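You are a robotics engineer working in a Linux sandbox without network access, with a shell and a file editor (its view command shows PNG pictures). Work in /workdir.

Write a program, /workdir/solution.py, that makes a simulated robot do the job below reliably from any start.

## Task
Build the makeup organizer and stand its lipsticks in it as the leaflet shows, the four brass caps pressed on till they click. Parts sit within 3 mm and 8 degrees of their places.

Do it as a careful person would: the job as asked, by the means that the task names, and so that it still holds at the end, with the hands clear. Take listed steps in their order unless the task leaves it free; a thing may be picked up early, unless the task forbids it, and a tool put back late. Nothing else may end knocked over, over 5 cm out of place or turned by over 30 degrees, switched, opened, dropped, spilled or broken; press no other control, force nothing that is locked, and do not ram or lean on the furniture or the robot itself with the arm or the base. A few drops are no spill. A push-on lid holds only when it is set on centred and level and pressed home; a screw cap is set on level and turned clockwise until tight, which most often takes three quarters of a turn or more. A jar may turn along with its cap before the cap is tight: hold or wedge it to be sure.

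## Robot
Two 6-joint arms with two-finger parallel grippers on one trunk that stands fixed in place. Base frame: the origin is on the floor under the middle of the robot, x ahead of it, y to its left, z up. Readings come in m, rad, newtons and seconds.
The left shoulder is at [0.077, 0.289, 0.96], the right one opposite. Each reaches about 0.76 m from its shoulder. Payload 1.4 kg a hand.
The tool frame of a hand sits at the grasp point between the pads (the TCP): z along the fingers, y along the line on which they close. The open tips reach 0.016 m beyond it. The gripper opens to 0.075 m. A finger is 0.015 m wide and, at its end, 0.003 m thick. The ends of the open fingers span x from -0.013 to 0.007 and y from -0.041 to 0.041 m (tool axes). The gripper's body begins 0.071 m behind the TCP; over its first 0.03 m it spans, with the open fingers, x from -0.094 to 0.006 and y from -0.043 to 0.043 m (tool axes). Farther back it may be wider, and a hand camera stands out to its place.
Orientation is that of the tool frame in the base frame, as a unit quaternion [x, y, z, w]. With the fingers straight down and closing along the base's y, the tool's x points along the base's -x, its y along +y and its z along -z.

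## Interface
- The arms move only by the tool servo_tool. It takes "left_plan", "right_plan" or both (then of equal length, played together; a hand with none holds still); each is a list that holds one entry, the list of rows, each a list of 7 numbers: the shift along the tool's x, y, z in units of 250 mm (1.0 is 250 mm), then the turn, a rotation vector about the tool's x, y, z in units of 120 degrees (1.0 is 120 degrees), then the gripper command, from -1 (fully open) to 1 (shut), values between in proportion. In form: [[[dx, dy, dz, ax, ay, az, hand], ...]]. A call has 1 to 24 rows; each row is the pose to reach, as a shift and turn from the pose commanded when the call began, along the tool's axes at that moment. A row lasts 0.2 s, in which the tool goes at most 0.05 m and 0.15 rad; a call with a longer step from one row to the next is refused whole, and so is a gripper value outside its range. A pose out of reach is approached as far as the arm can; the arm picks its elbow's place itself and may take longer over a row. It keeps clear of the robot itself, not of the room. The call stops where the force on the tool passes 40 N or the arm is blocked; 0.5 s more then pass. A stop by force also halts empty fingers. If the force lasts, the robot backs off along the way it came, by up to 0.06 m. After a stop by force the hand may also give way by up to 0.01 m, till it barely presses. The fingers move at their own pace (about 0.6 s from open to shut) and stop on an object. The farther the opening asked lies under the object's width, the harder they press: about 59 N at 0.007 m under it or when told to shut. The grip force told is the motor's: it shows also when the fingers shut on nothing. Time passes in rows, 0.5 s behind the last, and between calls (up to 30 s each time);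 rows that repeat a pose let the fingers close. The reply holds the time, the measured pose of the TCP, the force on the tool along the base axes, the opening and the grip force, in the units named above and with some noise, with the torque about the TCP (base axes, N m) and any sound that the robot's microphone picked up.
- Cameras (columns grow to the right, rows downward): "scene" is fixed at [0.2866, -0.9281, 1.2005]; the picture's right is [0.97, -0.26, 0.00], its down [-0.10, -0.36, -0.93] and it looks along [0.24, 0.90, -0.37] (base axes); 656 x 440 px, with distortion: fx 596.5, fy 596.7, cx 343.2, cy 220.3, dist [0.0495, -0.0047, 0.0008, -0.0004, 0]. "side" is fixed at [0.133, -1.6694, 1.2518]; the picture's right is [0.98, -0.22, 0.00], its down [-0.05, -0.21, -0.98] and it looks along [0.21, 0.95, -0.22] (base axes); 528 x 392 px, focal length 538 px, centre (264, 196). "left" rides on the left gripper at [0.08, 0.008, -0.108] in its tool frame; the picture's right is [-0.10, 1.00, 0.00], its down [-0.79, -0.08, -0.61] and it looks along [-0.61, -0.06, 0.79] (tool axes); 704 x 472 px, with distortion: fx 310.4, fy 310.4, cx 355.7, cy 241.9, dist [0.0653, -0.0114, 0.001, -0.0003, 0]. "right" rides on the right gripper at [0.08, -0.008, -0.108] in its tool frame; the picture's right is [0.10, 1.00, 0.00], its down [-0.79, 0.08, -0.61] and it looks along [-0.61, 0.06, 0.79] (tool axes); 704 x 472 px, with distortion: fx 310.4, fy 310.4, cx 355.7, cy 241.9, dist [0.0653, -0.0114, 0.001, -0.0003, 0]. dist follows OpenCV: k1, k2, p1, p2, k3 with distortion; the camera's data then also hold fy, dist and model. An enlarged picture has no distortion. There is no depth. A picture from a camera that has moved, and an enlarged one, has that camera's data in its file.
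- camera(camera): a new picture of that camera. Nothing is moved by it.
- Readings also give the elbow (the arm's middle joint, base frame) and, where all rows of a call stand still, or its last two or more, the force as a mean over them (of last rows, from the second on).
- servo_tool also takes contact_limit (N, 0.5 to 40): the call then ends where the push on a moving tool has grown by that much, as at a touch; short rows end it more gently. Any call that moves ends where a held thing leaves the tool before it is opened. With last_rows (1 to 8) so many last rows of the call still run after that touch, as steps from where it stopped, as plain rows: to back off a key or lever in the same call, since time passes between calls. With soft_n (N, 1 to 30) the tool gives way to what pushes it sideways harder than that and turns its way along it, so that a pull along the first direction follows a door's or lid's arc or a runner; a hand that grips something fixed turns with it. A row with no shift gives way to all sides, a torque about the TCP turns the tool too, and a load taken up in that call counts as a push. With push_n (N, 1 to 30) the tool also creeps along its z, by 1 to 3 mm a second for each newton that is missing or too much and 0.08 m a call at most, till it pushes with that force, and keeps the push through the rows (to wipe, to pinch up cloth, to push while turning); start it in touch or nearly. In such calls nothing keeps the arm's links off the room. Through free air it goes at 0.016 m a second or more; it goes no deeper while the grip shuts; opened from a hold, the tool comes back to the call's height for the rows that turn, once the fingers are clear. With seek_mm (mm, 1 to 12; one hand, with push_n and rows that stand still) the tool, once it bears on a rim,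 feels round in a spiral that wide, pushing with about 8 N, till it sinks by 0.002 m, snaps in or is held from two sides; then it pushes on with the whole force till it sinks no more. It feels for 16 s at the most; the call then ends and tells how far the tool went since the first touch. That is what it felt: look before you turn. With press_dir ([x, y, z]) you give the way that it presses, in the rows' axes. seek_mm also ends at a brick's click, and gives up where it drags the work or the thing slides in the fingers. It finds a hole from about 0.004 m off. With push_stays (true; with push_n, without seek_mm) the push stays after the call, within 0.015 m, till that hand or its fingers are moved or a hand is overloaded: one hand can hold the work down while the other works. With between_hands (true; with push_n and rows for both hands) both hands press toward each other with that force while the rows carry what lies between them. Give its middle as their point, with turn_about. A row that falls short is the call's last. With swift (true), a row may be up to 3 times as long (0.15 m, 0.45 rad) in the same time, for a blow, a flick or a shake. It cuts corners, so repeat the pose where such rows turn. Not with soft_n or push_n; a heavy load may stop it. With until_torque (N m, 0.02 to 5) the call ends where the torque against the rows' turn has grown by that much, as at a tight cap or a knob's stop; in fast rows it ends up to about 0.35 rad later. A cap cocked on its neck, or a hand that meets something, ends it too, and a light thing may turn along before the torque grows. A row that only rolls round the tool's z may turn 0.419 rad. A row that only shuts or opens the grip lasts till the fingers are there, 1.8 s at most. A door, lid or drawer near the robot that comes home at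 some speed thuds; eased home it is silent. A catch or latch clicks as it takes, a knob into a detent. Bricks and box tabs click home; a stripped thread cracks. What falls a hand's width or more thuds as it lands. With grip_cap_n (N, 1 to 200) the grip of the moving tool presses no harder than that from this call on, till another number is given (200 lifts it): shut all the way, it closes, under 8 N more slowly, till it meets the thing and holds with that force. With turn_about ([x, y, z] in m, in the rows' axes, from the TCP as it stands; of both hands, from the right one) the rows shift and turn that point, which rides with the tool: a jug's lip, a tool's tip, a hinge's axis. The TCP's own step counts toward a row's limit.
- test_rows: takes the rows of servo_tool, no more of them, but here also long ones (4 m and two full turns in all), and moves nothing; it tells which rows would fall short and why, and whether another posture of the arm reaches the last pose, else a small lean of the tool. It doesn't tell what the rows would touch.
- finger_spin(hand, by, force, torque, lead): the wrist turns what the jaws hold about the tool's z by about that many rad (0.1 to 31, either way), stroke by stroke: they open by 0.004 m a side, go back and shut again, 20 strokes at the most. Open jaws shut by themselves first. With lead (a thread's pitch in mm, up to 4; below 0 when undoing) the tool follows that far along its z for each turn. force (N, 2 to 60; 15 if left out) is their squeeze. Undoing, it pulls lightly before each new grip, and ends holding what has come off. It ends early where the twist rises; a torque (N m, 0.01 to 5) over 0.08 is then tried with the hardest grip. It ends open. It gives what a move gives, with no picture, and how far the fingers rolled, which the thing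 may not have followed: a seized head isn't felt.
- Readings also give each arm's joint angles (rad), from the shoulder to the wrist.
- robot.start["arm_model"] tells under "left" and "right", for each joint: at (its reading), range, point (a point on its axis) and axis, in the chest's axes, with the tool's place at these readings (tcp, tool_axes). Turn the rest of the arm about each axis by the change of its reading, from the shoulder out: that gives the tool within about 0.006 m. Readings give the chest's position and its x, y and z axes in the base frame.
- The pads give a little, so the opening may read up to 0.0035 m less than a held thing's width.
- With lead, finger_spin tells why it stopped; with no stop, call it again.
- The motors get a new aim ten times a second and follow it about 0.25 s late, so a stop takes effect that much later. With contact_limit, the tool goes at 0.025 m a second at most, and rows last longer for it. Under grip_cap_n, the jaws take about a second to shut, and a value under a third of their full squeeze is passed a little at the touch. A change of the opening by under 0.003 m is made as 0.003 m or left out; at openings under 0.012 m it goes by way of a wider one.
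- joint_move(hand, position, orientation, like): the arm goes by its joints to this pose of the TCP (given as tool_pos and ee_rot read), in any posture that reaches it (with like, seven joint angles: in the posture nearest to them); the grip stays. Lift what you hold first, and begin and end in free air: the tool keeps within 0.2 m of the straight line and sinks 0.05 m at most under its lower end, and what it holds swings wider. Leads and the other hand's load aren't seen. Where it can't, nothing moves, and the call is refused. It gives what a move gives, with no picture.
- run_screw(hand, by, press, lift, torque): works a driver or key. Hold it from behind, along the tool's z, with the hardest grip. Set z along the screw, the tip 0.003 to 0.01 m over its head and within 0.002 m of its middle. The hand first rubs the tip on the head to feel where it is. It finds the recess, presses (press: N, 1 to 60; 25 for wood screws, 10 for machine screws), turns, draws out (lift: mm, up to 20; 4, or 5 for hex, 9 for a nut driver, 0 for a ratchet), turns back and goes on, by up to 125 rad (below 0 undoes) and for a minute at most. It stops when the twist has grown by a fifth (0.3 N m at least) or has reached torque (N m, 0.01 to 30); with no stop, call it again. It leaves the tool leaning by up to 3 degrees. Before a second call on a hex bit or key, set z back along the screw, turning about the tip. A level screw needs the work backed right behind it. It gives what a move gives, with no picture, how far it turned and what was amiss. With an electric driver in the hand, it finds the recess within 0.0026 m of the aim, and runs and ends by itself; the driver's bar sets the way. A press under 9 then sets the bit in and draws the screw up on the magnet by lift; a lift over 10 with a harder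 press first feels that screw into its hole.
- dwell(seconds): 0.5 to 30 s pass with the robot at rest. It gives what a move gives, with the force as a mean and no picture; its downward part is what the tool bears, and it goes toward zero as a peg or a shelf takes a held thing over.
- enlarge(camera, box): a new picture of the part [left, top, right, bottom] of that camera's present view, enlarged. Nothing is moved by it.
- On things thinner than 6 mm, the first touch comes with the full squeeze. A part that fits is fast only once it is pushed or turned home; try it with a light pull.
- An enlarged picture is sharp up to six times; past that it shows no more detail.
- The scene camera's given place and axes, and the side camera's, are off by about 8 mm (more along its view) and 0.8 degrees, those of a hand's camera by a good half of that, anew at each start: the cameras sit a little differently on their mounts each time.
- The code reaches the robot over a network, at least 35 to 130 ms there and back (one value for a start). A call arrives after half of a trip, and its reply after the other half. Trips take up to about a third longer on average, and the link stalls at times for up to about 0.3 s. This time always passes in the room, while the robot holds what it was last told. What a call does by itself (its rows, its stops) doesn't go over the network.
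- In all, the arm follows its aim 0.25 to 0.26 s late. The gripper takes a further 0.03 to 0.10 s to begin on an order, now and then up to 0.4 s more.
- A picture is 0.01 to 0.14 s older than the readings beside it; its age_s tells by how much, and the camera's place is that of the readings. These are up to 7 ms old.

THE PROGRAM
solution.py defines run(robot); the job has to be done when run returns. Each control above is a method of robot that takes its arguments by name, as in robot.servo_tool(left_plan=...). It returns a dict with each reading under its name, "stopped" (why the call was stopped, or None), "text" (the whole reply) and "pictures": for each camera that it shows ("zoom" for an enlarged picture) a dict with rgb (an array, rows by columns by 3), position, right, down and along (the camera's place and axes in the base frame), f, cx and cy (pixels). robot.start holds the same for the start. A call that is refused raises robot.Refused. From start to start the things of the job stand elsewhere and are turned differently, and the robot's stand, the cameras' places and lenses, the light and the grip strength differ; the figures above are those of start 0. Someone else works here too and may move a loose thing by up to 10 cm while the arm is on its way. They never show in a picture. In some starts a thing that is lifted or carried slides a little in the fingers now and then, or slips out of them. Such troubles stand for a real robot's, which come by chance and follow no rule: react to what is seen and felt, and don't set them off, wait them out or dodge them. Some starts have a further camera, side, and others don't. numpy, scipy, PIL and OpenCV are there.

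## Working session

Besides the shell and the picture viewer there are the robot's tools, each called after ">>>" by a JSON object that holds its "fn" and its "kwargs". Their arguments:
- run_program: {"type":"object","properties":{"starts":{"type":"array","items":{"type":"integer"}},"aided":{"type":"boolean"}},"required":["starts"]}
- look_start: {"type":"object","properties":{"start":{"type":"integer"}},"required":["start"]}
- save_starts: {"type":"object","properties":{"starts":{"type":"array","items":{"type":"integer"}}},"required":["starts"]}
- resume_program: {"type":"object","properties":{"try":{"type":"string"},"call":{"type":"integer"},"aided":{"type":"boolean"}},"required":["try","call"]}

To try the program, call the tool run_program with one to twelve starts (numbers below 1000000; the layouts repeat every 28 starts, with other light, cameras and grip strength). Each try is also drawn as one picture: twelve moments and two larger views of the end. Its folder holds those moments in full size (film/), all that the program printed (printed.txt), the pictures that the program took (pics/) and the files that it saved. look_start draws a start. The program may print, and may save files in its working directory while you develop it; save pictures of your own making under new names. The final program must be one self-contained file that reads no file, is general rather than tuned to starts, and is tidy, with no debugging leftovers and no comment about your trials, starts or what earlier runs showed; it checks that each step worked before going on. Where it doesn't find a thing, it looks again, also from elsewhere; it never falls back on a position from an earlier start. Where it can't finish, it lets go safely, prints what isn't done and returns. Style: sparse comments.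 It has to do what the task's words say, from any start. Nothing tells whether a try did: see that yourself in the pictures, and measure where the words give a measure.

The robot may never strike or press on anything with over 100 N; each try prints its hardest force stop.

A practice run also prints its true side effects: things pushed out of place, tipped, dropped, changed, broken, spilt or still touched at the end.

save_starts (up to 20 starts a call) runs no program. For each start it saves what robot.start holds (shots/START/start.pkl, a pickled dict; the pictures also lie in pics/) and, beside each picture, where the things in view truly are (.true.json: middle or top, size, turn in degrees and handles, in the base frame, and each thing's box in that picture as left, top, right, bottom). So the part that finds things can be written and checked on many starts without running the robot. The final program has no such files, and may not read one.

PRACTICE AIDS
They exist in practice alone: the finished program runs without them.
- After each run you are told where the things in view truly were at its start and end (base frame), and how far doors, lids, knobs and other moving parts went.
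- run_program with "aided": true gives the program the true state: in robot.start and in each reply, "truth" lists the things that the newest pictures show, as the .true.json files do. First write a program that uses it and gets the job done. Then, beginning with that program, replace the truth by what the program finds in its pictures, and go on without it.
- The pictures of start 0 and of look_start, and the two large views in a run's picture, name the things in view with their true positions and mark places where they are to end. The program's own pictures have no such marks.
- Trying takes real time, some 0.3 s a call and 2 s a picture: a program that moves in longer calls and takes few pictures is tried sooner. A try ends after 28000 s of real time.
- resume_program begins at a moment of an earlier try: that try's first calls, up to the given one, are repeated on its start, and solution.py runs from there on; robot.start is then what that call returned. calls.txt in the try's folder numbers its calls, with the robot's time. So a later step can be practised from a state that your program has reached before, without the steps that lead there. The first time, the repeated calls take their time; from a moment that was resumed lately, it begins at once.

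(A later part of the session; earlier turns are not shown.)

```bash
cd /workdir; cat dev/src/e_scene.py
```

```text
# ---------------------------------------------------------------- the table and what is on it

ON_TABLE = np.array([1, 1, 0, 0, 0, 1])
IN_SLOT = (.4, 1, .2, .3, 1, .4)
LEANING = turn(EX * -30 * DEG)
HALF_TURNS = {BASE: spin(np.pi), DECK: spin(np.pi), DRAWER: mm(0, 15.2, 0) @ spin(np.pi)}
KNOB = np.array([[0, -58, 23], [4, -58, 23], [-4, -58, 23], [0, -58, 27]]) * MM
CELL = 5 * MM
GRID = np.stack(np.meshgrid(np.arange(.1, 1.05, CELL), np.arange(-1, 1, CELL), TABLE), -1)[:, :, 0]


def cells(P):
    return np.rint((P[..., :2] - GRID[0, 0, :2]) / CELL).clip(0, np.array(GRID.shape[1::-1]) - 1).astype(np.int32)


class Scene:
    def __init__(self, robot):
        self.robot, self.belief, self.arms, self.bodies = robot, Belief(), [], []
        self.arms = [Arm(self, name) for name in ('left', 'right')]
        self.fixed = [Camera(self.belief, None, picture_pose(picture), [10, 10, 18, .9, .9, .9], name, picture)
                      for name, picture in robot.start['pictures'].items() if name in ('scene', 'side')]
        self.base, self.deck = self.add('base', BASE), self.add('deck', DECK)
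        self.drawers = [self.add('drawer', DRAWER) for _ in range(2)]
        self.leaflet = self.add('leaflet', LEAFLET)
        self.racks = [self.add('wall rack', WALL_RACK), self.add('mirror rack', MIRROR_RACK)]
        self.walls = [self.add('wall', WALL, self.racks[0], x) for x in (0, 45, 90)]
        self.shorts = [self.add('short divider', SHORT, self.racks[0], x) for x in (130, 170)]
        self.long, self.mirror = self.add('long divider', LONG, self.racks[1], 0), self.add('mirror', MIRROR, self.racks[1], 40)
        self.cup = self.add('cup', CUP)
        self.lipsticks = [self.add(shape.colour + ' lipstick', shape) for shape in LIPSTICKS]
        self.caps = [self.add('cap', CAP) for _ in range(4)]
        self.bare, self.glimpses, self.seen, self.sounds = np.zeros(GRID.shape[:2], np.uint8), [], [], ''

    def add(self, name, shape, rack=None, x=0):
        body = Body(self.belief, name, shape)
        if rack:
            across = spin(-90 * DEG * (shape.high[0] > shape.high[1]))
            body.put(rack, mm(x, 0, 5) @ across, IN_SLOT, inv(across) @ mm(0, 0, 5))
            body.play = (1, 3, .3, .5, 5, 1), inv(across)
        self.bodies.append(body)
        return body

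    def family(self, body):
        return [body] + [b for child in self.bodies if child.parent is body for b in self.family(child)]

    def call(self, name, **arguments):
        reply = getattr(self.robot, name)(**arguments)
        self.sounds += str(reply.get('heard', ''))
        if 'left_tool_pos' in reply:
            for arm in self.arms:
                arm.read(reply)
        return reply

    def shoot(self, camera, points=None):
        """A picture; enlarged about the points, if any."""
        if points is None:
            picture = self.call('camera', camera=camera.name)['pictures'][camera.name]
        else:
            plain = camera.plain
            u, size = plain.project(apply(inv(camera.pose()), points)), np.array([plain.w, plain.h])
            half = size / 2 * np.clip(((np.ptp(u, axis=0) + 30) / size).max(), .3 if camera.parent else .18, 1)
            middle = ((u.max(0) + u.min(0)) / 2).clip(half, size - half)
            box = np.r_[middle - half, middle + half].round().astype(int).tolist()
            picture = self.call('enlarge', camera=camera.name, box=box)['pictures']['zoom']
        for arm in self.arms:
            if arm.camera is camera:
                arm.note(arm.ideal_ik(picture_pose(picture) @ inv(arm.mount))[0])
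        view = View(picture, camera)
        if len(camera.samples) < 4 and points is None:
            grid = np.stack(np.meshgrid(np.linspace(.36, .74, 30), np.linspace(-.5, .6, 60), TABLE), -1).reshape(-1, 3)
            grid = grid[~hidden(camera.pose()[:3, 3], grid, *self.blockers())]
            rgb = view.at(view.image * view.valid[..., None], view.project(apply(inv(camera.pose()), grid)))
            camera.samples.append(rgb[rgb.min(1) > 10])
            rgb = np.vstack(camera.samples)
            if len(rgb) > 30:
                blue = rgb[:, 2] / rgb[:, 0]
                camera.table_colour = np.median(rgb[blue > .93 * np.percentile(blue, 75)], axis=0)
        return view

    def blockers(self):
        others = [(b, b.shape, b.pose(), .7 * MM) for b in self.bodies if b.known] + [(None, PEDESTAL, I4, 5 * MM)]
        for arm in self.arms:
            others += [(arm.fingers, shape, T, MM) for shape, T in hand(arm.tool.pose(), arm.gap)]
        return others, np.vstack([arm.balls(arm.q) for arm in self.arms])

    def open_pixels(self, view):
        """Mask of the pixels that nothing known accounts for."""
        others, balls = self.blockers()
        eye = view.camera.pose()[:3, 3]
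        arms = [(BALL, pose(b)) for b in balls if np.linalg.norm(b - eye) > .2]
        return view.valid > view.cover([(shape, T) for _, shape, T, _ in others] + arms, 4)

    def guesses(self, view, body, free, rest):
        """Poses on the table at which the body and what it carries would fill a patch of their colours."""
        family, back = self.family(body), inv(view.camera.pose())
        places = [rest @ inv(body.pose()) @ b.pose() for b in family]
        inner = [apply(T, b.shape.inner[:12 + 48 // len(family)]) for b, T in zip(family, places)]
        hull = np.vstack([apply(T, b.shape.bulk) for b, T in zip(family, places)])
        hull = hull[ConvexHull(hull).vertices]
        hull, centre, size = hull[thin(len(hull), 24)], np.vstack(inner).mean(0), np.linalg.norm(np.vstack(inner).std(0))
        likes = [view.like(b.shape.colour) * free for b in family]
        fills = [(like - .8 * view.like('table') - .3) * free for like in likes]
        around = np.max(likes, axis=0) / min(len(family), 2) + (1 - view.like('table')) * free * (.8 if body.shape is CAP else .1)
        turns = rest is not I4 or len(body.shape.boxes) > 0
        count, Z = 6000 // len(family) if turns else 600, np.zeros((0, 3))
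        for like, points in zip(likes, inner):
            u = np.argwhere(cv2.blur(like, (3, 3)) > .6)[:, ::-1]
            if len(u):
                yaw = RANDOM.uniform(-np.pi, np.pi, count) * turns
                point = points[RANDOM.integers(len(points), size=count)]
                P = view.ground(u[RANDOM.integers(len(u), size=count)], TABLE + point[:, 2:])
                Z = np.r_[Z, np.c_[(P - np.einsum('nij,nj->ni', spin(yaw)[:, :3, :3], point - centre))[:, :2], yaw]]
        rose = spin(np.arange(16) * 22.5 * DEG)[:, :2, 0]

        def placed(Z):
            return pose(np.c_[Z[:, :2], np.full(len(Z), TABLE)]) @ spin(Z[:, 2]) @ pose(-centre * [1, 1, 0])

        def best(Z, margin, most):
            Z = Z[(Z[:, 0] > .2) & (Z[:, 0] < .9) & (abs(Z[:, 1]) < .85)]
            T, kept = back @ placed(Z), []
            rim = view.project(apply(T, hull))
            rim = np.take_along_axis(rim, (rim @ rose.T).argmax(1)[..., None], 1)
            rim = np.concatenate([rim + margin * rose, (rim + np.roll(rim, 1, 1)) / 2 + margin * unit(rose + np.roll(rose, 1, 0))], 1)
            values = np.hstack([view.at(fill, view.project(apply(T, points))) for fill, points in zip(fills, inner)])
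            score = values.mean(1) / np.maximum((values != 0).mean(1), .6) / .7 - view.at(around, rim).mean(1)
            while len(kept) < most and score.max(initial=0) > .05:
                z = Z[score.argmax()]
                kept.append([*z, score.max()])
                score[(np.linalg.norm(Z[:, :2] - z[:2], axis=1) < size) & (abs(wrap(Z[:, 2] - z[2])) < 40 * DEG)] = -9
            return np.reshape(kept, (-1, 4))

        Z = best(Z, 5, 10)
        for share in (.2, .1, .04):
            noise = RANDOM.normal(size=(120, 1, 3)) * share * [size, size, turns] * (np.arange(120) > 0)[:, None, None]
            Z = best((Z[:, :3] + noise).reshape(-1, 3), 3, 8)
        return [(z[3], T @ rest) for z, T in zip(Z, placed(Z)) if z[3] > max(.3, .7 * Z[0, 3])]

    def find(self, view, body, rests=(I4,)):
        """Looks for a body anywhere on the table."""
        family = self.family(body)
        before, saved, results = (body.parent, body.known), self.belief.save(), []
        for b in family:
            b.known = False
        free = self.open_pixels(view)
        guesses = [(*guess, rest) for rest in rests for guess in self.guesses(view, body, free, rest)]
        for b in family:
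            b.known = True
        for score, T, rest in sorted(guesses, key=lambda g: -g[0])[:4]:
            self.belief.restore(saved)
            body.put(None, T, [100, 100, .2, .1, .1, 60 * bool(len(body.shape.boxes))], inv(rest))
            fit = Fit(view, family, self.blockers)
            found = fit.run(.58, 8) and fit.evidence > min(body.shape.radius * (700 if len(body.shape.boxes) else 400) + 2, 45)
            log('   guess', body.name, round(score, 2), T[:2, 3], round(heading(T) / DEG), found, round(fit.quality, 2), fit.count, round(fit.evidence))
            if found:
                results.append((fit.evidence * score, self.belief.save()))
        self.belief.restore(max(results, key=lambda r: r[0])[1] if results else saved)
        if results:
            body.sense, body.credit = 0, 1
            self.check_sense(view, body)
        else:
            body.parent = before[0]
            for b in family:
                b.known = before[1]
        return bool(results)

    def check_sense(self, view, body):
        """Weighs a body's pose against the one turned half round, which looks much the same."""
        if body.shape not in HALF_TURNS or body.sense > 60:
            return
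        saved, evidence = self.belief.save(), []
        for T in (I4, HALF_TURNS[body.shape]):
            body.shift(T)
            body.blur(ON_TABLE)
            fit = Fit(view, [body], self.blockers)
            fit.run()
            knob = view.project(apply(inv(view.camera.pose()) @ body.pose(), KNOB))
            shows = body.shape is DRAWER and ~body.shape.hides(apply(inv(body.pose()), view.camera.pose()[:3, 3]), KNOB - EY * 4 * MM)
            evidence.append(fit.evidence + 10 * (view.at((view.like('gold') - .4 * view.like('pink') - .4 * view.like('table')) * view.valid, knob) * shows).sum())
            self.belief.restore(saved)
        body.sense += evidence[0] - evidence[1]
        log('   sense', body.name, np.round(evidence), round(body.sense))
        if body.sense < 0:
            body.shift(HALF_TURNS[body.shape])
            body.blur(ON_TABLE)
            body.sense *= -1

    def refit(self, view, body, quality):
        """Fits a body that may have moved; True if it then matches clearly better."""
        saved, results = self.belief.save(), []
        for _ in range(3):
            body.blur(*body.play)
            fit = Fit(view, [b for b in self.family(body) if b.known], self.blockers)
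            if fit.run(max(.42, quality + .08)):
                results.append((fit.evidence, self.belief.save()))
            self.belief.restore(saved)
            if fit.quality > .62:
                break
        if results:
            self.belief.restore(max(results, key=lambda r: r[0])[1])
        return bool(results)

    def gone(self, view, body):
        """Whether the table shows where the body should be."""
        X = apply(body.pose(), body.shape.inner[:60])
        others, balls = self.blockers()
        X = X[~hidden(view.camera.pose()[:3, 3], X, [o for o in others if o[0] not in self.family(body)], balls)]
        return view.at(view.like('table') * view.valid, view.project(apply(inv(view.camera.pose()), X))).sum() > 14

    def look(self, camera, points=None):
        """Takes a picture and fits what is known to it. Gives the view and the bodies that were confirmed."""
        view = self.shoot(camera, points)
        self.seen = self.digest(view)
        return view, self.seen

    def digest(self, view):
        camera = view.camera
        for arm in self.arms:
            if arm.camera is camera and arm.aligned < 2 and arm.gap > .074:
                arm.aligned += bool(Fit(view, [arm.fingers], lambda: ([], np.zeros((0, 3)))).run(.6))
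                log('  fingers', arm.aligned, twist(inv(arm.mount) @ camera.local) / np.repeat([MM, DEG], 3))
        C = np.array([apply(inv(camera.pose()) @ b.pose(), b.shape.centre) for b in self.bodies])
        shown = [b for b, c, u in zip(self.bodies, C, view.project(C)) if b.known and c[2] > 0 and b is not self.leaflet
                 and (abs(u - [view.w / 2, view.h / 2]) < np.array([view.w, view.h]) / 2 + b.shape.radius / c[2] * view.f).all()]
        saved, fit = self.belief.save(), Fit(view, shown, self.blockers)
        if not shown or not fit.run(0):
            return []
        log('  look', camera.name, ' '.join('%s %.2f/%d' % (b.name[:8], q, n) for b, q, n in zip(shown, fit.qualities, fit.amounts) if n))
        quality, amount = dict(zip(shown, fit.qualities)), dict(zip(shown, fit.amounts))
        for body in shown:
            family = [b for b in self.family(body) if b in shown]
            quality[body] = max(quality[body], sum(quality[b] * amount[b] for b in family) / (sum(amount[b] for b in family) + 1e-9))
        seen = [b for b in shown if quality[b] > .5 and amount[b] > 6]
        missed = [b for b in shown if quality[b] <= .5 and amount[b] > 10]
        if missed:
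            self.belief.restore(saved)
            if seen and not Fit(view, seen, self.blockers).run():
                seen = []
        for body in missed if camera.parent else ():
            if body.known and body.play and amount[body] > 16 and self.refit(view, body, quality[body]):
                seen.append(body)
                log('   refit', body.name)
            elif self.gone(view, body):
                body.credit -= body.parent is None
                log('   missed', body.name, body.credit)
                if body.credit <= 0 and body.parent is None:
                    for b in self.family(body):
                        b.known = False
            elif quality[body] > .36 and amount[body] > 40 and Fit(view, [body], self.blockers).run(.36):
                seen.append(body)
                log('   faint', body.name)
        for body in seen:
            body.credit = min(body.credit + 1, 2)
            self.check_sense(view, body)
        return seen

    def scan(self, camera):
        """Looks, and searches the picture for whatever is missing."""
        view = self.look(camera)[0]
        for body in self.bodies:
            if not body.known and body.parent is None and body is not self.leaflet:
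                self.find(view, body)
        if not self.leaflet.known:
            self.glimpses.append((view, inv(camera.pose()), self.open_pixels(view) * (view.like('paper') - view.like('table') - .15)))
        if camera.parent:
            self.bare |= view.at(view.like('table') * view.valid, view.project(apply(inv(camera.pose()), GRID))) > .6
        view.maps = {}
        return view

    def find_leaflet(self):
        """The pose at which the leaflet covers its print, and no more, in all pictures so far."""
        x, z = (a.ravel() for a in np.meshgrid(np.linspace(-.22, .22, 12), np.linspace(-.02, .3, 9)))
        points, inside = apply(LEANING, np.c_[x, 0 * x, z]), (abs(x) < .2) & (z > 0)
        points[:, 2] = points[:, 2].clip(0)
        Z = RANDOM.uniform([.55, -.35, -130 * DEG], [.92, .5, -50 * DEG], (3000, 3))
        for size in (.03, .015, .006, 0):
            T = pose(np.c_[Z[:, :2], np.full(len(Z), TABLE + .005)]) @ spin(Z[:, 2])
            score = sum(view.at(chart, view.project(apply(back @ T, points))) @ (2. * inside - 1)
                        for view, back, chart in self.glimpses)
            best = np.argsort(-score)[:12]
            Z = np.vstack([Z[best], (Z[best] + RANDOM.normal(size=(50, 12, 3)) * size * [1, 1, 4]).reshape(-1, 3)])
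        log('leaflet', Z[0], score.max())
        # The outline then settles on the edges between the sheet and whatever is not white.
        Z, points = Z[:1], apply(LEANING, np.c_[x, 0 * x, z].clip([-.2, 0, 0], [.2, 0, .3])[~inside])
        outward = apply(LEANING, np.c_[np.sign(x) * (abs(x) > .2), 0 * x, -1. * (z < 0)][~inside])
        for size in (.03, .02, .01, .005, .003):
            Z = np.vstack([Z, (Z + RANDOM.normal(size=(600 // len(Z), len(Z), 3)) * size * [.5, 1, 3]).reshape(-1, 3)])
            T = pose(np.c_[Z[:, :2], np.full(len(Z), TABLE + .005)]) @ spin(Z[:, 2])
            score = sum(np.sign(d) * view.at(view.image[..., 0] * (chart != 0), view.project(apply(back @ T, points - outward * d))).sum(1)
                        for view, back, chart in self.glimpses for d in (-.012, -.005, .005, .012))
            Z = Z[np.argsort(-score)[:10]]
        self.leaflet.put(None, T[score.argmax()] @ LEANING, 0)
        self.leaflet.known, self.glimpses = True, []
        log('leaflet', Z[0], score.max())

    def table_mask(self):
        count, labels, sizes, _ = cv2.connectedComponentsWithStats(cv2.morphologyEx(self.bare, cv2.MORPH_OPEN, np.ones((5, 5))))
        mask = np.zeros_like(self.bare)
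        if count > 1:
            inside = np.argwhere(labels == 1 + sizes[1:, cv2.CC_STAT_AREA].argmax())[:, ::-1]
            cv2.fillConvexPoly(mask, cv2.convexHull(inside.astype(np.int32)), 1)
        return cv2.erode(mask, np.ones((7, 7))) > 0
```

```bash
cd /workdir; cat dev/src/f_plan.py
```

```text
# ---------------------------------------------------------------- grasps, routes and places to set things down

PAD = np.array([-1, 0, 8]) * MM
TILTS = (-40, -28, -15, 0, 10, 20, 28, 35, 42, 48, 54, 59, 64, 69, 75)
SKEWS = np.array([(a * side, lean) for a in range(0, 57, 8) for side in (1, -1) for lean in (0, 6, -6)][3:]) * DEG
SITES = np.reshape(np.meshgrid(np.arange(.4, .57, .02), np.arange(-.18, .25, .02), np.arange(0, 360, 10) * DEG), (3, -1)).T
RUNWAY = Shape('table', [(-100, 100, -205, -65, 0, 100)], pitch=50.)
WORKSPACE = np.vstack([RUNWAY.hull, BASE.hull * [1.2, 1.4, 1]])
ROOM = 15 * MM


def distances(moving, things, cap):
    """Least distance, up to cap, of each thing from the moving shapes at each of their poses."""
    centres, radii = np.array([apply(T, A.centre) for A, T in moving]), np.array([[A.radius] for A, _ in moving])
    D = np.full((len(things), centres.shape[1]), cap)
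    for row, (_, B, TB) in zip(D, things):
        back = inv(TB)
        for (A, TA), near in zip(moving, B.outside(apply(back, centres)) < radii + cap):
            near = np.flatnonzero(near)
            if len(near):
                T = back @ TA[near]
                for Q, X in ((B, apply(T, A.cloud)), (A, apply(inv(T), B.cloud))):
                    rough = Q.outside(X)
                    i, j = np.nonzero(rough < cap)
                    np.minimum.at(row, near[i], np.maximum(Q.distance(X[i, j]), rough[i, j]) - 3 * MM * (A is PALM))
    return D


class Grips:
    """Tool poses on a part: a row for each way to hold it, a column for each turn under which the part looks the same.

    A pinch gives x, y, the height of the fingertips, the bearing of the tool's tilt, the width and a cost.
    """

    def __init__(self, shape, turns, squeeze, weight, pinches):
        x, y, z, yaw, width, cost, tilt = np.transpose([(*pinch, tilt) for pinch in pinches for tilt in TILTS])
        z = z + 8 * (abs(np.cos(tilt * DEG)) + abs(np.sin(tilt * DEG)))
        T, width = tool_pose(np.c_[x, y, z] * MM, yaw, tilt) @ pose(-PAD), width * MM
        free = distances(hand(T, width + 8 * MM), [(None, shape, I4)], 3 * MM)[0] > 1.5 * MM
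        self.T, self.width = spin(np.arange(turns) * 2 * np.pi / turns) @ T[free, None], width[free]
        self.cost = (cost + ((tilt - 12) / 42) ** 2)[free]
        self.opening, self.release = np.minimum(self.width + 17 * MM, OPEN), np.maximum(self.width + 8 * MM, 12.5 * MM)
        self.squeeze, self.weight, self.rise = squeeze, weight, (shape.high[2] - z[free] * MM).clip(0, .02) + .03


def both_ways(x, y, z, yaw, width, cost):
    return [(x, y, z, yaw + half, width, cost) for half in (0, 180)]


GRIPS = {
    BASE: Grips(BASE, 1, 200, 0, [p for x in (0, -40, 40, -75, 75) for p in both_ways(x, 60.25, 19, 0, 6.5, abs(x) / 60)]),
    WALL: Grips(WALL, 2, 40, .35, [(0, y, 36, 90, 8, abs(y) / 80) for y in (0, -20, 20, -36)]),
    DECK: Grips(DECK, 1, 200, 2.3, [p for pinch in (
        (.55, -14, 12, 90, 6.9, 0), (-24, 15.45, 12, 0, 4.1, .2), (-24, -43.45, 12, 0, 4.1, .8), (-60, 15.45, 12, 0, 4.1, 2),
        (-84.55, -14, 12, 90, 6.9, 2.5), (0, 46, 10.5, 0, 16.2, 1), (55, 46, 10.5, 0, 16.2, 2.5), (-55, 46, 10.5, 0, 16.2, 2.5),
        (-70, 15.45, 14, 0, 4.1, 3))
        for p in both_ways(*pinch)]),
    CAP: Grips(CAP, 24, 40, .1, [(0, 0, 3, 0, 14, 0)]),
    DRAWER: Grips(DRAWER, 1, 40, .7, [p for s in (1, -1) for p in both_ways(43.6 * s, -26, 28, 90, 2.8, .2)
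                                      + both_ways(24 * s, -45.1, 28, 0, 2.8, .2) + both_ways(43.6 * s, 8, 28, 90, 2.8, .3)]
                  + both_ways(0, 60.3, 28, 0, 2.8, .3)),
    LONG: Grips(LONG, 2, 30, .1, [(x, 0, 23, 0, 3, abs(x) / 80) for x in (0, -28, 28)]),
    SHORT: Grips(SHORT, 2, 30, .05, [(0, y, 24, 90, 3, 0) for y in (-15, 15)]),
    CUP: Grips(CUP, 24, 18, .6, [(0, 0, 53, 0, 50, 0), (-4, 0, 59, 0, 50, 3)]),
    MIRROR: Grips(MIRROR, 1, 40, 1.2, [p for x in (0, -25, 25, -48, 48) for p in both_ways(x, 0, 90, 0, 5, abs(x) / 60)]),
}
GRIPS.update({shape: Grips(shape, 24, 25, .25, [(0, 0, 58, 0, 20, 0), (-5, 0, 60, 0, 20, 4)]) for shape in LIPSTICKS})
KNOB_PUSH = Grips(DRAWER, 1, 30, 0, [(0, -78, 12, 90 + a, 0, abs(np.sin(a * DEG))) for a in range(0, 360, 30)])
KNOB_PUSH.T[:, 0, 1, 3] += distances(hand(KNOB_PUSH.T[:, 0], 0 * KNOB_PUSH.width), [(None, DRAWER, I4)], .02)[0]
KNOB_PUSH.release = KNOB_PUSH.width


class Seat:
    """Where a part is to end. It goes in against the z of the axes: it may catch from the mouth on, and is let go short of
    the end. The way lists its offsets (mm) as it comes."""

    def __init__(self, parent, T, mouth=0, short=0, clear=0, axes=I4, way=None):
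        self.parent, self.T, self.mouth, self.short, self.axes = parent, T, mouth * MM, short * MM, axes
        way = pose(np.array(way or [(0, 0, max(mouth, clear) + 16), (0, 0, short)]) * MM)
        self.way = np.concatenate([between(a, b, [0, .5]) for a, b in zip(way, way[1:])] + [way[-1:]])

    def pose(self):
        return (self.parent.pose() if self.parent else I4) @ self.T

    def poses(self):
        return pose(self.way[:, :3, 3] @ self.pose()[:3, :3].T) @ self.pose()


class Move:
    """A planned move. T is the tool in the part's frame as the fingers begin to close, G once they hold it."""

    def __init__(self, arm, body, row, T, G, opening, seat=None, in_way=()):
        self.arm, self.body, self.row, self.T, self.G, self.opening = arm, body, row, T, G, opening
        self.seat, self.in_way, self.grips, self.G_put = seat, in_way, GRIPS[body.shape], G
        self.origin, self.returns = Seat(body.parent, body.local.copy(), 10 * bool(body.parent), clear=24), 0

    def holding(self):
        width = self.grips.width[self.row]
        return max(width - 4.5 * MM, .6 * MM) < self.arm.gap < width + 3 * MM

    def ground(self):
        """The patches of the table over which the hand and the part come low."""
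        way = self.seat.poses()
        patches = [np.vstack([apply(T, shape.hull) for shape, T in hand(tool, OPEN)])
                   for tool in (self.body.pose() @ self.T, *way[[0, -1]] @ self.G_put)]
        patches = [P[P[:, 2] < TABLE + .11] for P in patches + [apply(way, self.body.shape.hull).reshape(-1, 3)]]
        return [P for P in patches if len(P)]


class Planner(Scene):
    def __init__(self, robot):
        super().__init__(robot)
        base, deck = self.base, self.deck
        self.steps = [self.walls, [deck], self.caps, self.drawers, [self.long], self.shorts, [self.cup, self.mirror], self.lipsticks]
        self.seats = dict(zip(sum(self.steps, []), [
            *(Seat(base, mm(x, 0, 8), 6, clear=24) for x in GROOVES),
            Seat(base, mm(0, 0, 64), 16),
            *(Seat(base, mm(x, y, 72), 8) for x, y in RODS),
            *(Seat(base, mm(x, -5.4, 15.2), 122, 56, axes=turn(EX * 90 * DEG), way=[(0, -140, 14), (0, -128, 0), (0, -56, 0)])
              for x in (50, -50)),
            Seat(deck, mm(-42, -14, 8), 22),
            *(Seat(deck, mm(-42 + x, -14, 8), 34) for x in (14.4, -14.4)),
            Seat(deck, mm(58, -12, 8), 9.6), Seat(deck, mm(0, 46, 8), 16),
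            *(Seat(deck, mm(-42 + x, -28.4, 8), 34) for x in (-28.9, 0, 28.9))]))
        self.reserved, self.future, self.jobs, self.workloads = [], [], [], np.full(len(SITES) + 1, np.nan)
        self.rack_heading, self.failed = 0, []

    def obstacles(self, arm=None, skip=()):
        things = [(b, b.shape, b.pose()) for b in self.bodies if b.known and b not in skip]
        for other in self.arms if arm else ():
            if other is not arm:
                things += [(other, shape, T) for shape, T in other.solids(other.q, other.gap)]
        return things + self.future + [(None, PEDESTAL, I4), ('table', TABLETOP, I4)]

    def movable(self, body):
        """Whether a thing in the way can be set aside."""
        return body in self.caps + self.lipsticks + self.drawers + [self.cup] and body.parent is None

    def effort(self, arm, T, exact=False):
        """Joint angles for the tool poses, and a cost that grows toward the arm's limits."""
        pieces = np.array_split(T.reshape(-1, 4, 4), T.size // 200000 + 1)
        q, room = (np.concatenate(x) for x in zip(*(arm.solve(piece, 2 * exact) for piece in pieces)))
        q, room = q.reshape(*T.shape[:-2], 6), room.reshape(T.shape[:-2])
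        return q, np.where(room > 0, .1 / (abs(room) + .04), np.inf)

    def holds(self, body):
        """Tool poses on the body before and after closing, openings and costs, by grasp and variant.

        The plates in the mirror's rack face the robot, where a wrist can't line up with them. The fingers close askew
        on these, which turns the rack and leans the plate in its slot.
        """
        grips = GRIPS[body.shape]
        if body.parent is not self.racks[1]:
            return grips.T, grips.T, np.outer(grips.opening, np.ones(grips.T.shape[1])), grips.cost[:, None] / 2
        G, (angle, lean) = np.repeat(grips.T, len(SKEWS), 1), np.tile(SKEWS, (grips.T.shape[1], 1)).T
        upright, pinch = inv(body.pose()) @ level(body.pose()), pose(apply(G, PAD) * EX)
        T = upright @ pinch @ spin(angle) @ inv(pinch) @ turn(np.outer(lean, EX)) @ G
        opening = grips.opening[:, None] + .03 * abs(np.tan(angle)) + 2 * abs(apply(T, PAD)[..., 1])
        turned = abs(wrap(heading(self.racks[1].pose()) + angle - self.rack_heading))
        cost = grips.cost[:, None] / 2 + abs(angle) + 2 * abs(lean) + (turned / DEG - 24).clip(0) / 5
        return T, G, np.minimum(opening, OPEN), np.where(opening < OPEN + 6 * MM, cost, np.inf)

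    def conflicts(self, D, things, near):
        """Cost of each column of distances, and the things that are in the way."""
        hit = D < np.array([[1.2 * MM if t[0] in near else 12 * MM if t[0] in (self.leaflet, None) else 5 * MM] for t in things])
        price = np.array([[2.5 if self.movable(t[0]) else np.inf] for t in things])
        return np.where(hit, price, .5 * (1 - D / ROOM) ** 3).sum(0), [[t[0] for t, h in zip(things, c) if h] for c in hit.T]

    def unseen(self, point, eyes, body):
        """From which of the eyes something other than the body hides the point."""
        return hidden(point, eyes, [(b, b.shape, b.pose(), 0) for b in self.bodies if b.known and b is not body], np.zeros((0, 3)))

    def assess(self, arm, body, seat=None, grips=None):
        """For each grasp, the cost of taking the body where it is, or of bringing it to the seat, and what is in the way."""
        grips = grips or GRIPS[body.shape]
        if seat:
            way, T, gaps, cost = seat.poses(), grips.T, np.outer(grips.release, np.ones(grips.T.shape[1])), grips.cost[:, None] / 2
        else:
            way, (T, G, gaps, cost) = lifted(body.pose(), [.03, .015, 0]), self.holds(body)
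        cost = cost + np.array([[self.failed.count((arm, body, row))] for row in range(len(T))])
        T = way[:, None, None] @ T
        q, effort = self.effort(arm, np.concatenate([T, [lifted(T[-1], grips.rise[:, None])]]), True)
        cost = cost + effort.max(0)
        things = self.obstacles(None, self.family(body))
        near = self.family(self.base) + self.family(body.parent or body) * (not seat) + ['table']
        order, found, in_way = np.argsort(cost.ravel())[:np.isfinite(cost).sum()], np.full_like(cost, np.inf), {}
        for first in range(0, min(len(order), 2400), 300):
            i, j = np.unravel_index(order[first:first + 300], cost.shape)
            D = distances(arm.solids(q[:, i, j].reshape(-1, 6), np.tile(gaps[i, j], len(q))), things, ROOM)
            D = D.reshape(len(things), len(q), -1).min(1)
            if seat:
                mouth = apply(seat.pose() @ seat.axes, EZ * (seat.mouth + 3 * MM))
                cost[i, j] += 2.5 * self.unseen(mouth, (T[-1, i, j] @ arm.mount)[:, :3, 3] + mouth - way[-1, :3, 3], body)
                part = distances([(body.shape, way)], things, ROOM).min(1, keepdims=True)
                D = np.minimum(D, np.where([[t[0] in near] for t in things], ROOM, part))
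            elif body.parent is self.racks[1]:
                swing, rack = level(T[-1, i, j] @ inv(G[i, j])) @ inv(level(way[-1])), self.family(body.parent)
                swept = distances([(b.shape, swing @ b.pose()) for b in rack if b.known], things, ROOM) + 3 * MM
                closed = distances(hand(inv(swing) @ T[-1, i, j], grips.width[i]), things, ROOM)
                D = np.minimum(D, np.where([[t[0] in rack] for t in things], closed, np.where([[t[0] == 'table'] for t in things], ROOM, swept)))
            extra, hits = self.conflicts(D, things, near)
            found[i, j] = cost[i, j] + extra
            in_way.update(zip(zip(i, j), hits))
            if np.isfinite(found).sum() > 25:
                break
        return found, in_way

    def free_ground(self, body, patches=(), lanes=()):
        """Distance of each cell of the table from its edge and the patches, and from that and the movable things too."""
        taken = np.array([~self.table_mask()] * 2, np.uint8)
        outlines = [(self.movable(b), apply(b.pose(), b.shape.hull)) for b in self.bodies if b.known and b not in self.family(body)]
        for soft, P in outlines + [(False, P) for P in patches] + [(True, P) for P in lanes]:
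            for layer in taken[int(soft):]:
                cv2.fillConvexPoly(layer, cv2.convexHull(cells(P)), 1)
        return [(cv2.distanceTransform(1 - layer, cv2.DIST_L2, 5) - 1) * CELL for layer in taken]

    def elbow_room(self, maps, shape, T):
        """The least value of each map under the shape at each pose."""
        ground = np.linspace(shape.low, shape.high, int(shape.radius / .012) + 2)
        least = np.full((len(maps), *T.shape[:-2]), np.inf)
        for x in ground[:, 0]:
            u = cells(apply(T, np.array([(x, y, shape.centre[2]) for y in ground[:, 1]])))
            least = np.minimum(least, [chart[u[..., 1], u[..., 0]].min(-1) for chart in maps])
        return least

    def parks(self, body):
        """Poses at which the body could be set down, and their costs."""
        grips = GRIPS[body.shape]
        yaws = np.arange(0, 360, 30) * DEG if grips.T.shape[1] < 3 else [0]
        x, y, yaw = np.reshape(np.meshgrid(np.arange(.3, .69, .025), np.arange(-.65, .7, .025), yaws), (3, -1))
        T = pose(np.c_[x, y, np.full(len(x), TABLE)]) @ spin(yaw)
        patches = self.reserved + [apply(self.base.pose(), WORKSPACE)]
        patches += [apply(b.pose(), b.shape.hull * [1.3, 20, 1]) for b in [self.mirror] if b.parent is self.racks[1]]
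        lanes = []
        for b in self.bodies:
            if b.known and b is not body and b in self.seats and b.parent is None:
                p = b.pose()[:3, 3]
                out = (p - self.arms[int(p[1] < 0)].shoulder) * [1, 1, 0]
                lanes.append(np.array([p, p - unit(out) * np.clip(np.linalg.norm(out) - .42, 0, .2)]))
        hard, soft = self.elbow_room(self.free_ground(body, patches, lanes), body.shape, T)
        cost = np.where(hard > .012, 2.5 * (soft < .012) + (1 - np.minimum(soft / .07, 1)) ** 2 * 1.5, np.inf)
        cost += np.linalg.norm(T[:, :3, 3] - body.pose()[:3, 3], axis=1) + RANDOM.uniform(0, .1, len(T))
        order = np.argsort(cost)[:np.isfinite(cost).sum()]
        order = order[np.sort(np.unique(np.c_[x // .05, y // .05, yaw][order], axis=0, return_index=True)[1])][:900]
        return T[order], cost[order]

    def plan(self, body, aside=False):
        """The next move of the body toward its seat, by way of the table if need be; or one that sets it aside."""
        grips, seat = GRIPS[body.shape], self.seats[body]
        take = [self.assess(arm, body) for arm in self.arms]
        put = [self.assess(arm, body, seat) for arm in self.arms]
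        first, last = (np.array([cost.min(1) for cost, _ in table]) for table in (take, put))
        best = np.inf if aside else (first + last).min()
        if best > 4.5 and body.shape not in PLATES:
            places, price = self.parks(body)
            lowest = np.min([apply(T, shape.hull)[..., 2].min(-1) for shape, T in hand(grips.T[:, 0], grips.opening)], 0)
            C = np.array([self.effort(arm, places[:, None, None] @ grips.T)[1].min(2) for arm in self.arms]).swapaxes(0, 1)
            C, exact, onward = C + np.where(lowest > 1.2 * MM, grips.cost / 2, np.inf), {}, np.minimum(last, 4) if aside else last
            for _ in range(12 * bool(len(places))):
                ahead, left = onward, np.full(len(places), np.inf)
                for _ in range(3):
                    left = np.minimum(left, (C + ahead).min((1, 2)) + price + 2)
                    ahead = (C + left[:, None, None]).min(0)
                totals = (C + first).min((1, 2)) + left
                k = totals.argmin()
                if totals[k] >= best or k in exact:
                    break
                park = Seat(None, places[k], clear=14)
                exact[k] = park, [self.assess(arm, body, park) for arm in self.arms]
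                refined = np.array([cost.min(1) for cost, _ in exact[k][1]])
                alike = (abs(places - places[k]).max((1, 2)) < .03) & [m not in exact for m in range(len(places))]
                C[alike], C[k] = np.maximum(C[alike], np.minimum(refined, C[alike] + 1)), refined
            for k in exact:
                if (C[k] + first).min() + left[k] < best:
                    (seat, put), best, last = exact[k], (C[k] + first).min() + left[k], C[k]
        if not np.isfinite(best):
            raise Trouble(f'no way to move the {body.name}')
        a, row = np.unravel_index((first + last).argmin(), first.shape)
        i, j = take[a][0][row].argmin(), put[a][0][row].argmin()
        move = Move(self.arms[a], body, row, *(x[row, i] for x in self.holds(body)[:3]), seat, take[a][1][row, i] + put[a][1][row, j])
        move.G_put = grips.T[row, j]
        log('plan', body.name, self.arms[a].name, 'row', row, 'tilt %.0f' % (np.arccos(-grips.T[row, 0, 2, 2]) / DEG), 'skew %.0f %.0f' % tuple(twist(move.T @ inv(move.G))[[5, 3]] / DEG), 'cost %.1f %.1f %.1f' % (first[a, row], last[a, row], best), 'seat' if seat.parent else 'park %s %.0f' % (seat.T[:2, 3], heading(seat.T) / DEG), [b.name for b in move.in_way])
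        return move

    def in_base(self, body):
        seat = self.seats[body]
        return seat.T if seat.parent is self.base else self.seats[self.deck].T @ seat.T

    def list_jobs(self):
        """For each seat, the tool's ways to it in the base's frame, and for each arm what it costs to get the part so."""
        built = [(None, BASE, I4)]
        for step in self.steps:
            jobs = [(b, GRIPS[b.shape], self.in_base(b) @ self.seats[b].way[[0, -1]]) for b in step]
            jobs += [(b, KNOB_PUSH, self.in_base(b) @ pose([[0, -.07, 0], [0, 0, 0]])) for b in step if b.shape is DRAWER]
            for body, grips, way in jobs:
                T = way[:, None, None] @ grips.T[:, ::1 + grips.T.shape[1] // 12]
                gaps = np.broadcast_to(grips.release[:, None], T.shape[:3]).ravel()
                free = distances(hand(T.reshape(-1, 4, 4), gaps), built, 3 * MM).min(0).reshape(T.shape[:3]).min(0) > 1.5 * MM
                costs = np.zeros((2, len(free)))
                if body.known and grips is not KNOB_PUSH:
                    holds = [(b.pose(), *self.holds(b)) for b in step if b.shape is body.shape and b.known]
                    costs = [np.min([(self.effort(arm, P @ G)[1] + cost).min(1) for P, G, _, _, cost in holds], 0) for arm in self.arms]
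                    costs = np.minimum(costs, np.inf if body.shape in PLATES else 2.5)
                for arm, cost in zip(self.arms, costs + grips.cost / 2):
                    i, j = np.nonzero(free & np.isfinite(cost)[:, None])
                    pick = thin(len(i), 60)
                    yield arm, T[:, i[pick], j[pick]], cost[i[pick]]
            built += [(None, b.shape, self.in_base(b)) for b in step if b.shape is not CAP]

    def workload(self, B):
        """For each pose of the base, the cost of bringing the parts to their seats."""
        self.jobs = self.jobs or list(self.list_jobs())
        costs = np.array([(self.effort(arm, B[:, None, None] @ T)[1].max(1) * 2 + cost).min(1, initial=25) for arm, T, cost in self.jobs])
        return np.minimum(costs[::2], costs[1::2]).sum(0) + 50 * (.455 - B[:, 0, 3]).clip(0)

    def plan_site(self, bother):
        """A better place for the base and the move that drags it there by a wall, if there is one."""
        base, now = self.base, level(self.base.pose())
        shift = np.r_[[[0, 0, 0]], SITES - [*now[:2, 3], heading(now)]]
        shift[:, 2] = wrap(shift[:, 2])
        sites = np.flatnonzero(abs(shift[:, 2]) < 100 * DEG)
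        shift = shift[sites] * np.linspace(0, 1, 7)[:, None, None]
        paths = pose(shift * [1, 1, 0]) @ now @ spin(shift[..., 2])
        room = self.elbow_room(self.free_ground(base)[:1], BASE, paths)[0]
        free = (room.min(0) >= min(room[0, 0], 3 * MM)) & (room[-1] > 4 * MM) | (sites == 0)
        paths, shift, sites = paths[:, free], shift[-1, free], sites[free]
        cost = (1 - np.minimum(room[-1, free] / .05, 1)) ** 2 * 2 + (sites > 0) * bother + abs(shift) @ [4, 4, 1]
        swept = {}
        for body in self.bodies:
            if body.known and body not in self.family(base) + [self.deck]:
                P = apply(body.pose(), body.shape.hull if self.movable(body) else body.shape.cloud)
                in_runway = RUNWAY.outside(apply(inv(paths[-1]), P)).min(1) < (.04 if body is self.leaflet else 6 * MM)
                swept[body] = self.movable(body) & (BASE.outside(apply(inv(paths), P[thin(len(P), 40)])).min((0, 2)) < 8 * MM)
                cost += (in_runway | swept[body]) * (1.2 if self.movable(body) else 25)
        self.workloads[0] = np.nan
        new = np.isnan(self.workloads[sites]) & ((cost < 25) | (sites == 0))
        self.workloads[sites[new]] = self.workload(paths[-1, new])
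        cost += np.nan_to_num(self.workloads[sites], nan=np.inf)
        best, choice, order = cost[0], None, np.argsort(cost)[:150]
        for part in [b for b in self.family(base) if b.shape in (BASE, WALL) and b.known]:
            T, G, opening, _ = self.holds(part)
            for arm in self.arms:
                first, in_way = self.assess(arm, part)
                tools = (paths[2::2, order] @ inv(now) @ part.pose())[:, :, None, None] @ T
                totals = cost[order, None, None] + (self.effort(arm, tools)[1].max(0) + first) / 2
                for flat in np.argsort(totals.ravel())[:30]:
                    k, i, j = np.unravel_index(flat, totals.shape)
                    if totals[k, i, j] >= best:
                        break
                    path, things = paths[:, order[k]], self.obstacles(None, self.family(base))
                    q, effort = self.effort(arm, path @ inv(now) @ part.pose() @ T[i, j], True)
                    D = distances(arm.solids(q, opening[i, j]), things, ROOM).min(1, keepdims=True)
                    extra, hit = self.conflicts(D, things, ['table'])
                    if totals[k, i, j] + extra[0] / 2 < best and np.isfinite(effort).all():
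                        best = totals[k, i, j] + extra[0] / 2
                        choice = Move(arm, part, i, T[i, j], G[i, j], opening[i, j], Seat(None, path[-1] @ inv(now) @ part.pose()),
                                      [b for b in swept if swept[b][order[k]]] + in_way[i, j] + hit[0]), path
        log('site: stay %.1f best %.1f ideal %.1f' % (cost[0], best, cost[order[0]]), *([choice[0].arm.name, choice[0].body.name, choice[1][-1, :2, 3], round(heading(choice[1][-1]) / DEG), [b.name for b in choice[0].in_way]] if choice else []))
        return choice

    def shut_in(self, site):
        """The loose things that can be taken now, but no longer once the organizer stands at the site."""
        def takeable(body):
            return min(self.assess(arm, body)[0].min() for arm in self.arms) < 9

        found, saved = [], self.belief.save()
        for body in [b for b in self.bodies if b.known and self.movable(b) and b.pose()[0, 3] > site[0, 3] - .1]:
            self.base.put(None, site, 0)
            parts = [self.deck] + [self.cup, self.mirror] * (body.shape in LIPSTICKS)
            self.future = [(self.base, b.shape, site @ self.in_base(b)) for b in parts]
            later = takeable(body)
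            self.future = []
            self.belief.restore(saved)
            if not later and takeable(body):
                found.append(body)
        return found

    def viewpoints(self, body):
        """Arms and tool poses that show the body's place from different sides."""
        point, things = apply(body.pose(), body.shape.centre), self.obstacles()
        T = tool_pose(point, *np.reshape(np.meshgrid(np.arange(0, 360, 20), (8, 22, 36, 50, 62)), (2, -1)))
        T = np.concatenate([T @ mm(0, 0, -back) for back in (125, 175)])
        eyes, costs = (T @ self.arms[0].mount)[:, :3, 3], []
        for arm in self.arms:
            q, effort = self.effort(arm, T, True)
            costs.append(np.where(distances(arm.solids(q, OPEN), things, .03).min(0) > .02, effort, np.inf))
        costs = np.array(costs) + 4 * self.unseen(point + EZ * body.shape.high[2] * .3, eyes, body)
        while np.isfinite(costs.min()):
            a, k = np.unravel_index(costs.argmin(), costs.shape)
            yield self.arms[a], T[k]
            costs[:, unit(eyes - point) @ unit(eyes[k] - point) > np.cos(25 * DEG)] = np.inf

    def route(self, arm, goal):
        """Joint angles by which the arm gets to the goal, keeping as clear as the two ends allow."""
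        things, gap = self.obstacles(arm, self.family(arm.held) if arm.held else ()), max(arm.gap, arm.opening)
        ends = np.array([arm.q, goal])
        tools = arm.chain(ends)[6]

        def clearance(q):
            return distances(arm.solids(q, gap, arm.held), things, 25 * MM)

        def raised(T, height, lean=0.):
            out = unit((T[:3, 3] - arm.shoulder) * [1, 1, 0])
            T = pose(T[:3, 3] + EZ * height) @ turn(np.cross(out, EZ) * lean) @ pose(R=T[:3, :3])
            return arm.solve(T, 1)[0].clip(LOW + [0, .05, .3, .05, .3, .05], HIGH - [0, .05, .45, .05, .3, .05])

        at_ends, top = clearance(ends), tools[:, 2, 3].max()
        options = [[]] + [[raised(T, top + h - T[2, 3]) for T in tools] for h in (.025, .05, .08, .12, .17)]
        options += [[raised(T, min(h, .05)) for T in tools[:1]] + [raised(T, top + h - T[2, 3], lean) for T in tools]
                    + [raised(T, min(h, .05)) for T in tools[1:]] for h in (.1, .16, .22, .28) for lean in (0, .35)]
        for _ in range(50):
            options.append([raised(pose(RANDOM.normal(size=3) * size) @ T, h, RANDOM.normal() * size * 6) for T, size, h in
                            zip(tools[[0, 0, 1, 1]], (.015, .06, .06, .015), (.04, .16, .16, .04))])
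        best = -np.inf, None
        for via in options:
            via = np.array([arm.q, *via, goal])
            travel = np.r_[0, np.cumsum(np.linalg.norm(np.diff(via, axis=0) * [.5, .4, .4, .25, .25, .12], axis=1))]
            s = np.linspace(0, travel[-1], int(travel[-1] / .014) + 3)
            needed = np.minimum(np.minimum(at_ends[:, :1] + .08 * s, at_ends[:, 1:] + .08 * s[::-1]) - 1.5 * MM, 20 * MM)
            q = np.column_stack([np.interp(s, travel, x) for x in via.T])
            best = max(best, ((clearance(q) - needed).min(), via[1:]), key=lambda option: option[0])
            if best[0] >= 0:
                break
        if best[0] < -6 * MM:
            raise Trouble(f'no free route for the {arm.name} arm')
        return best[1]
```

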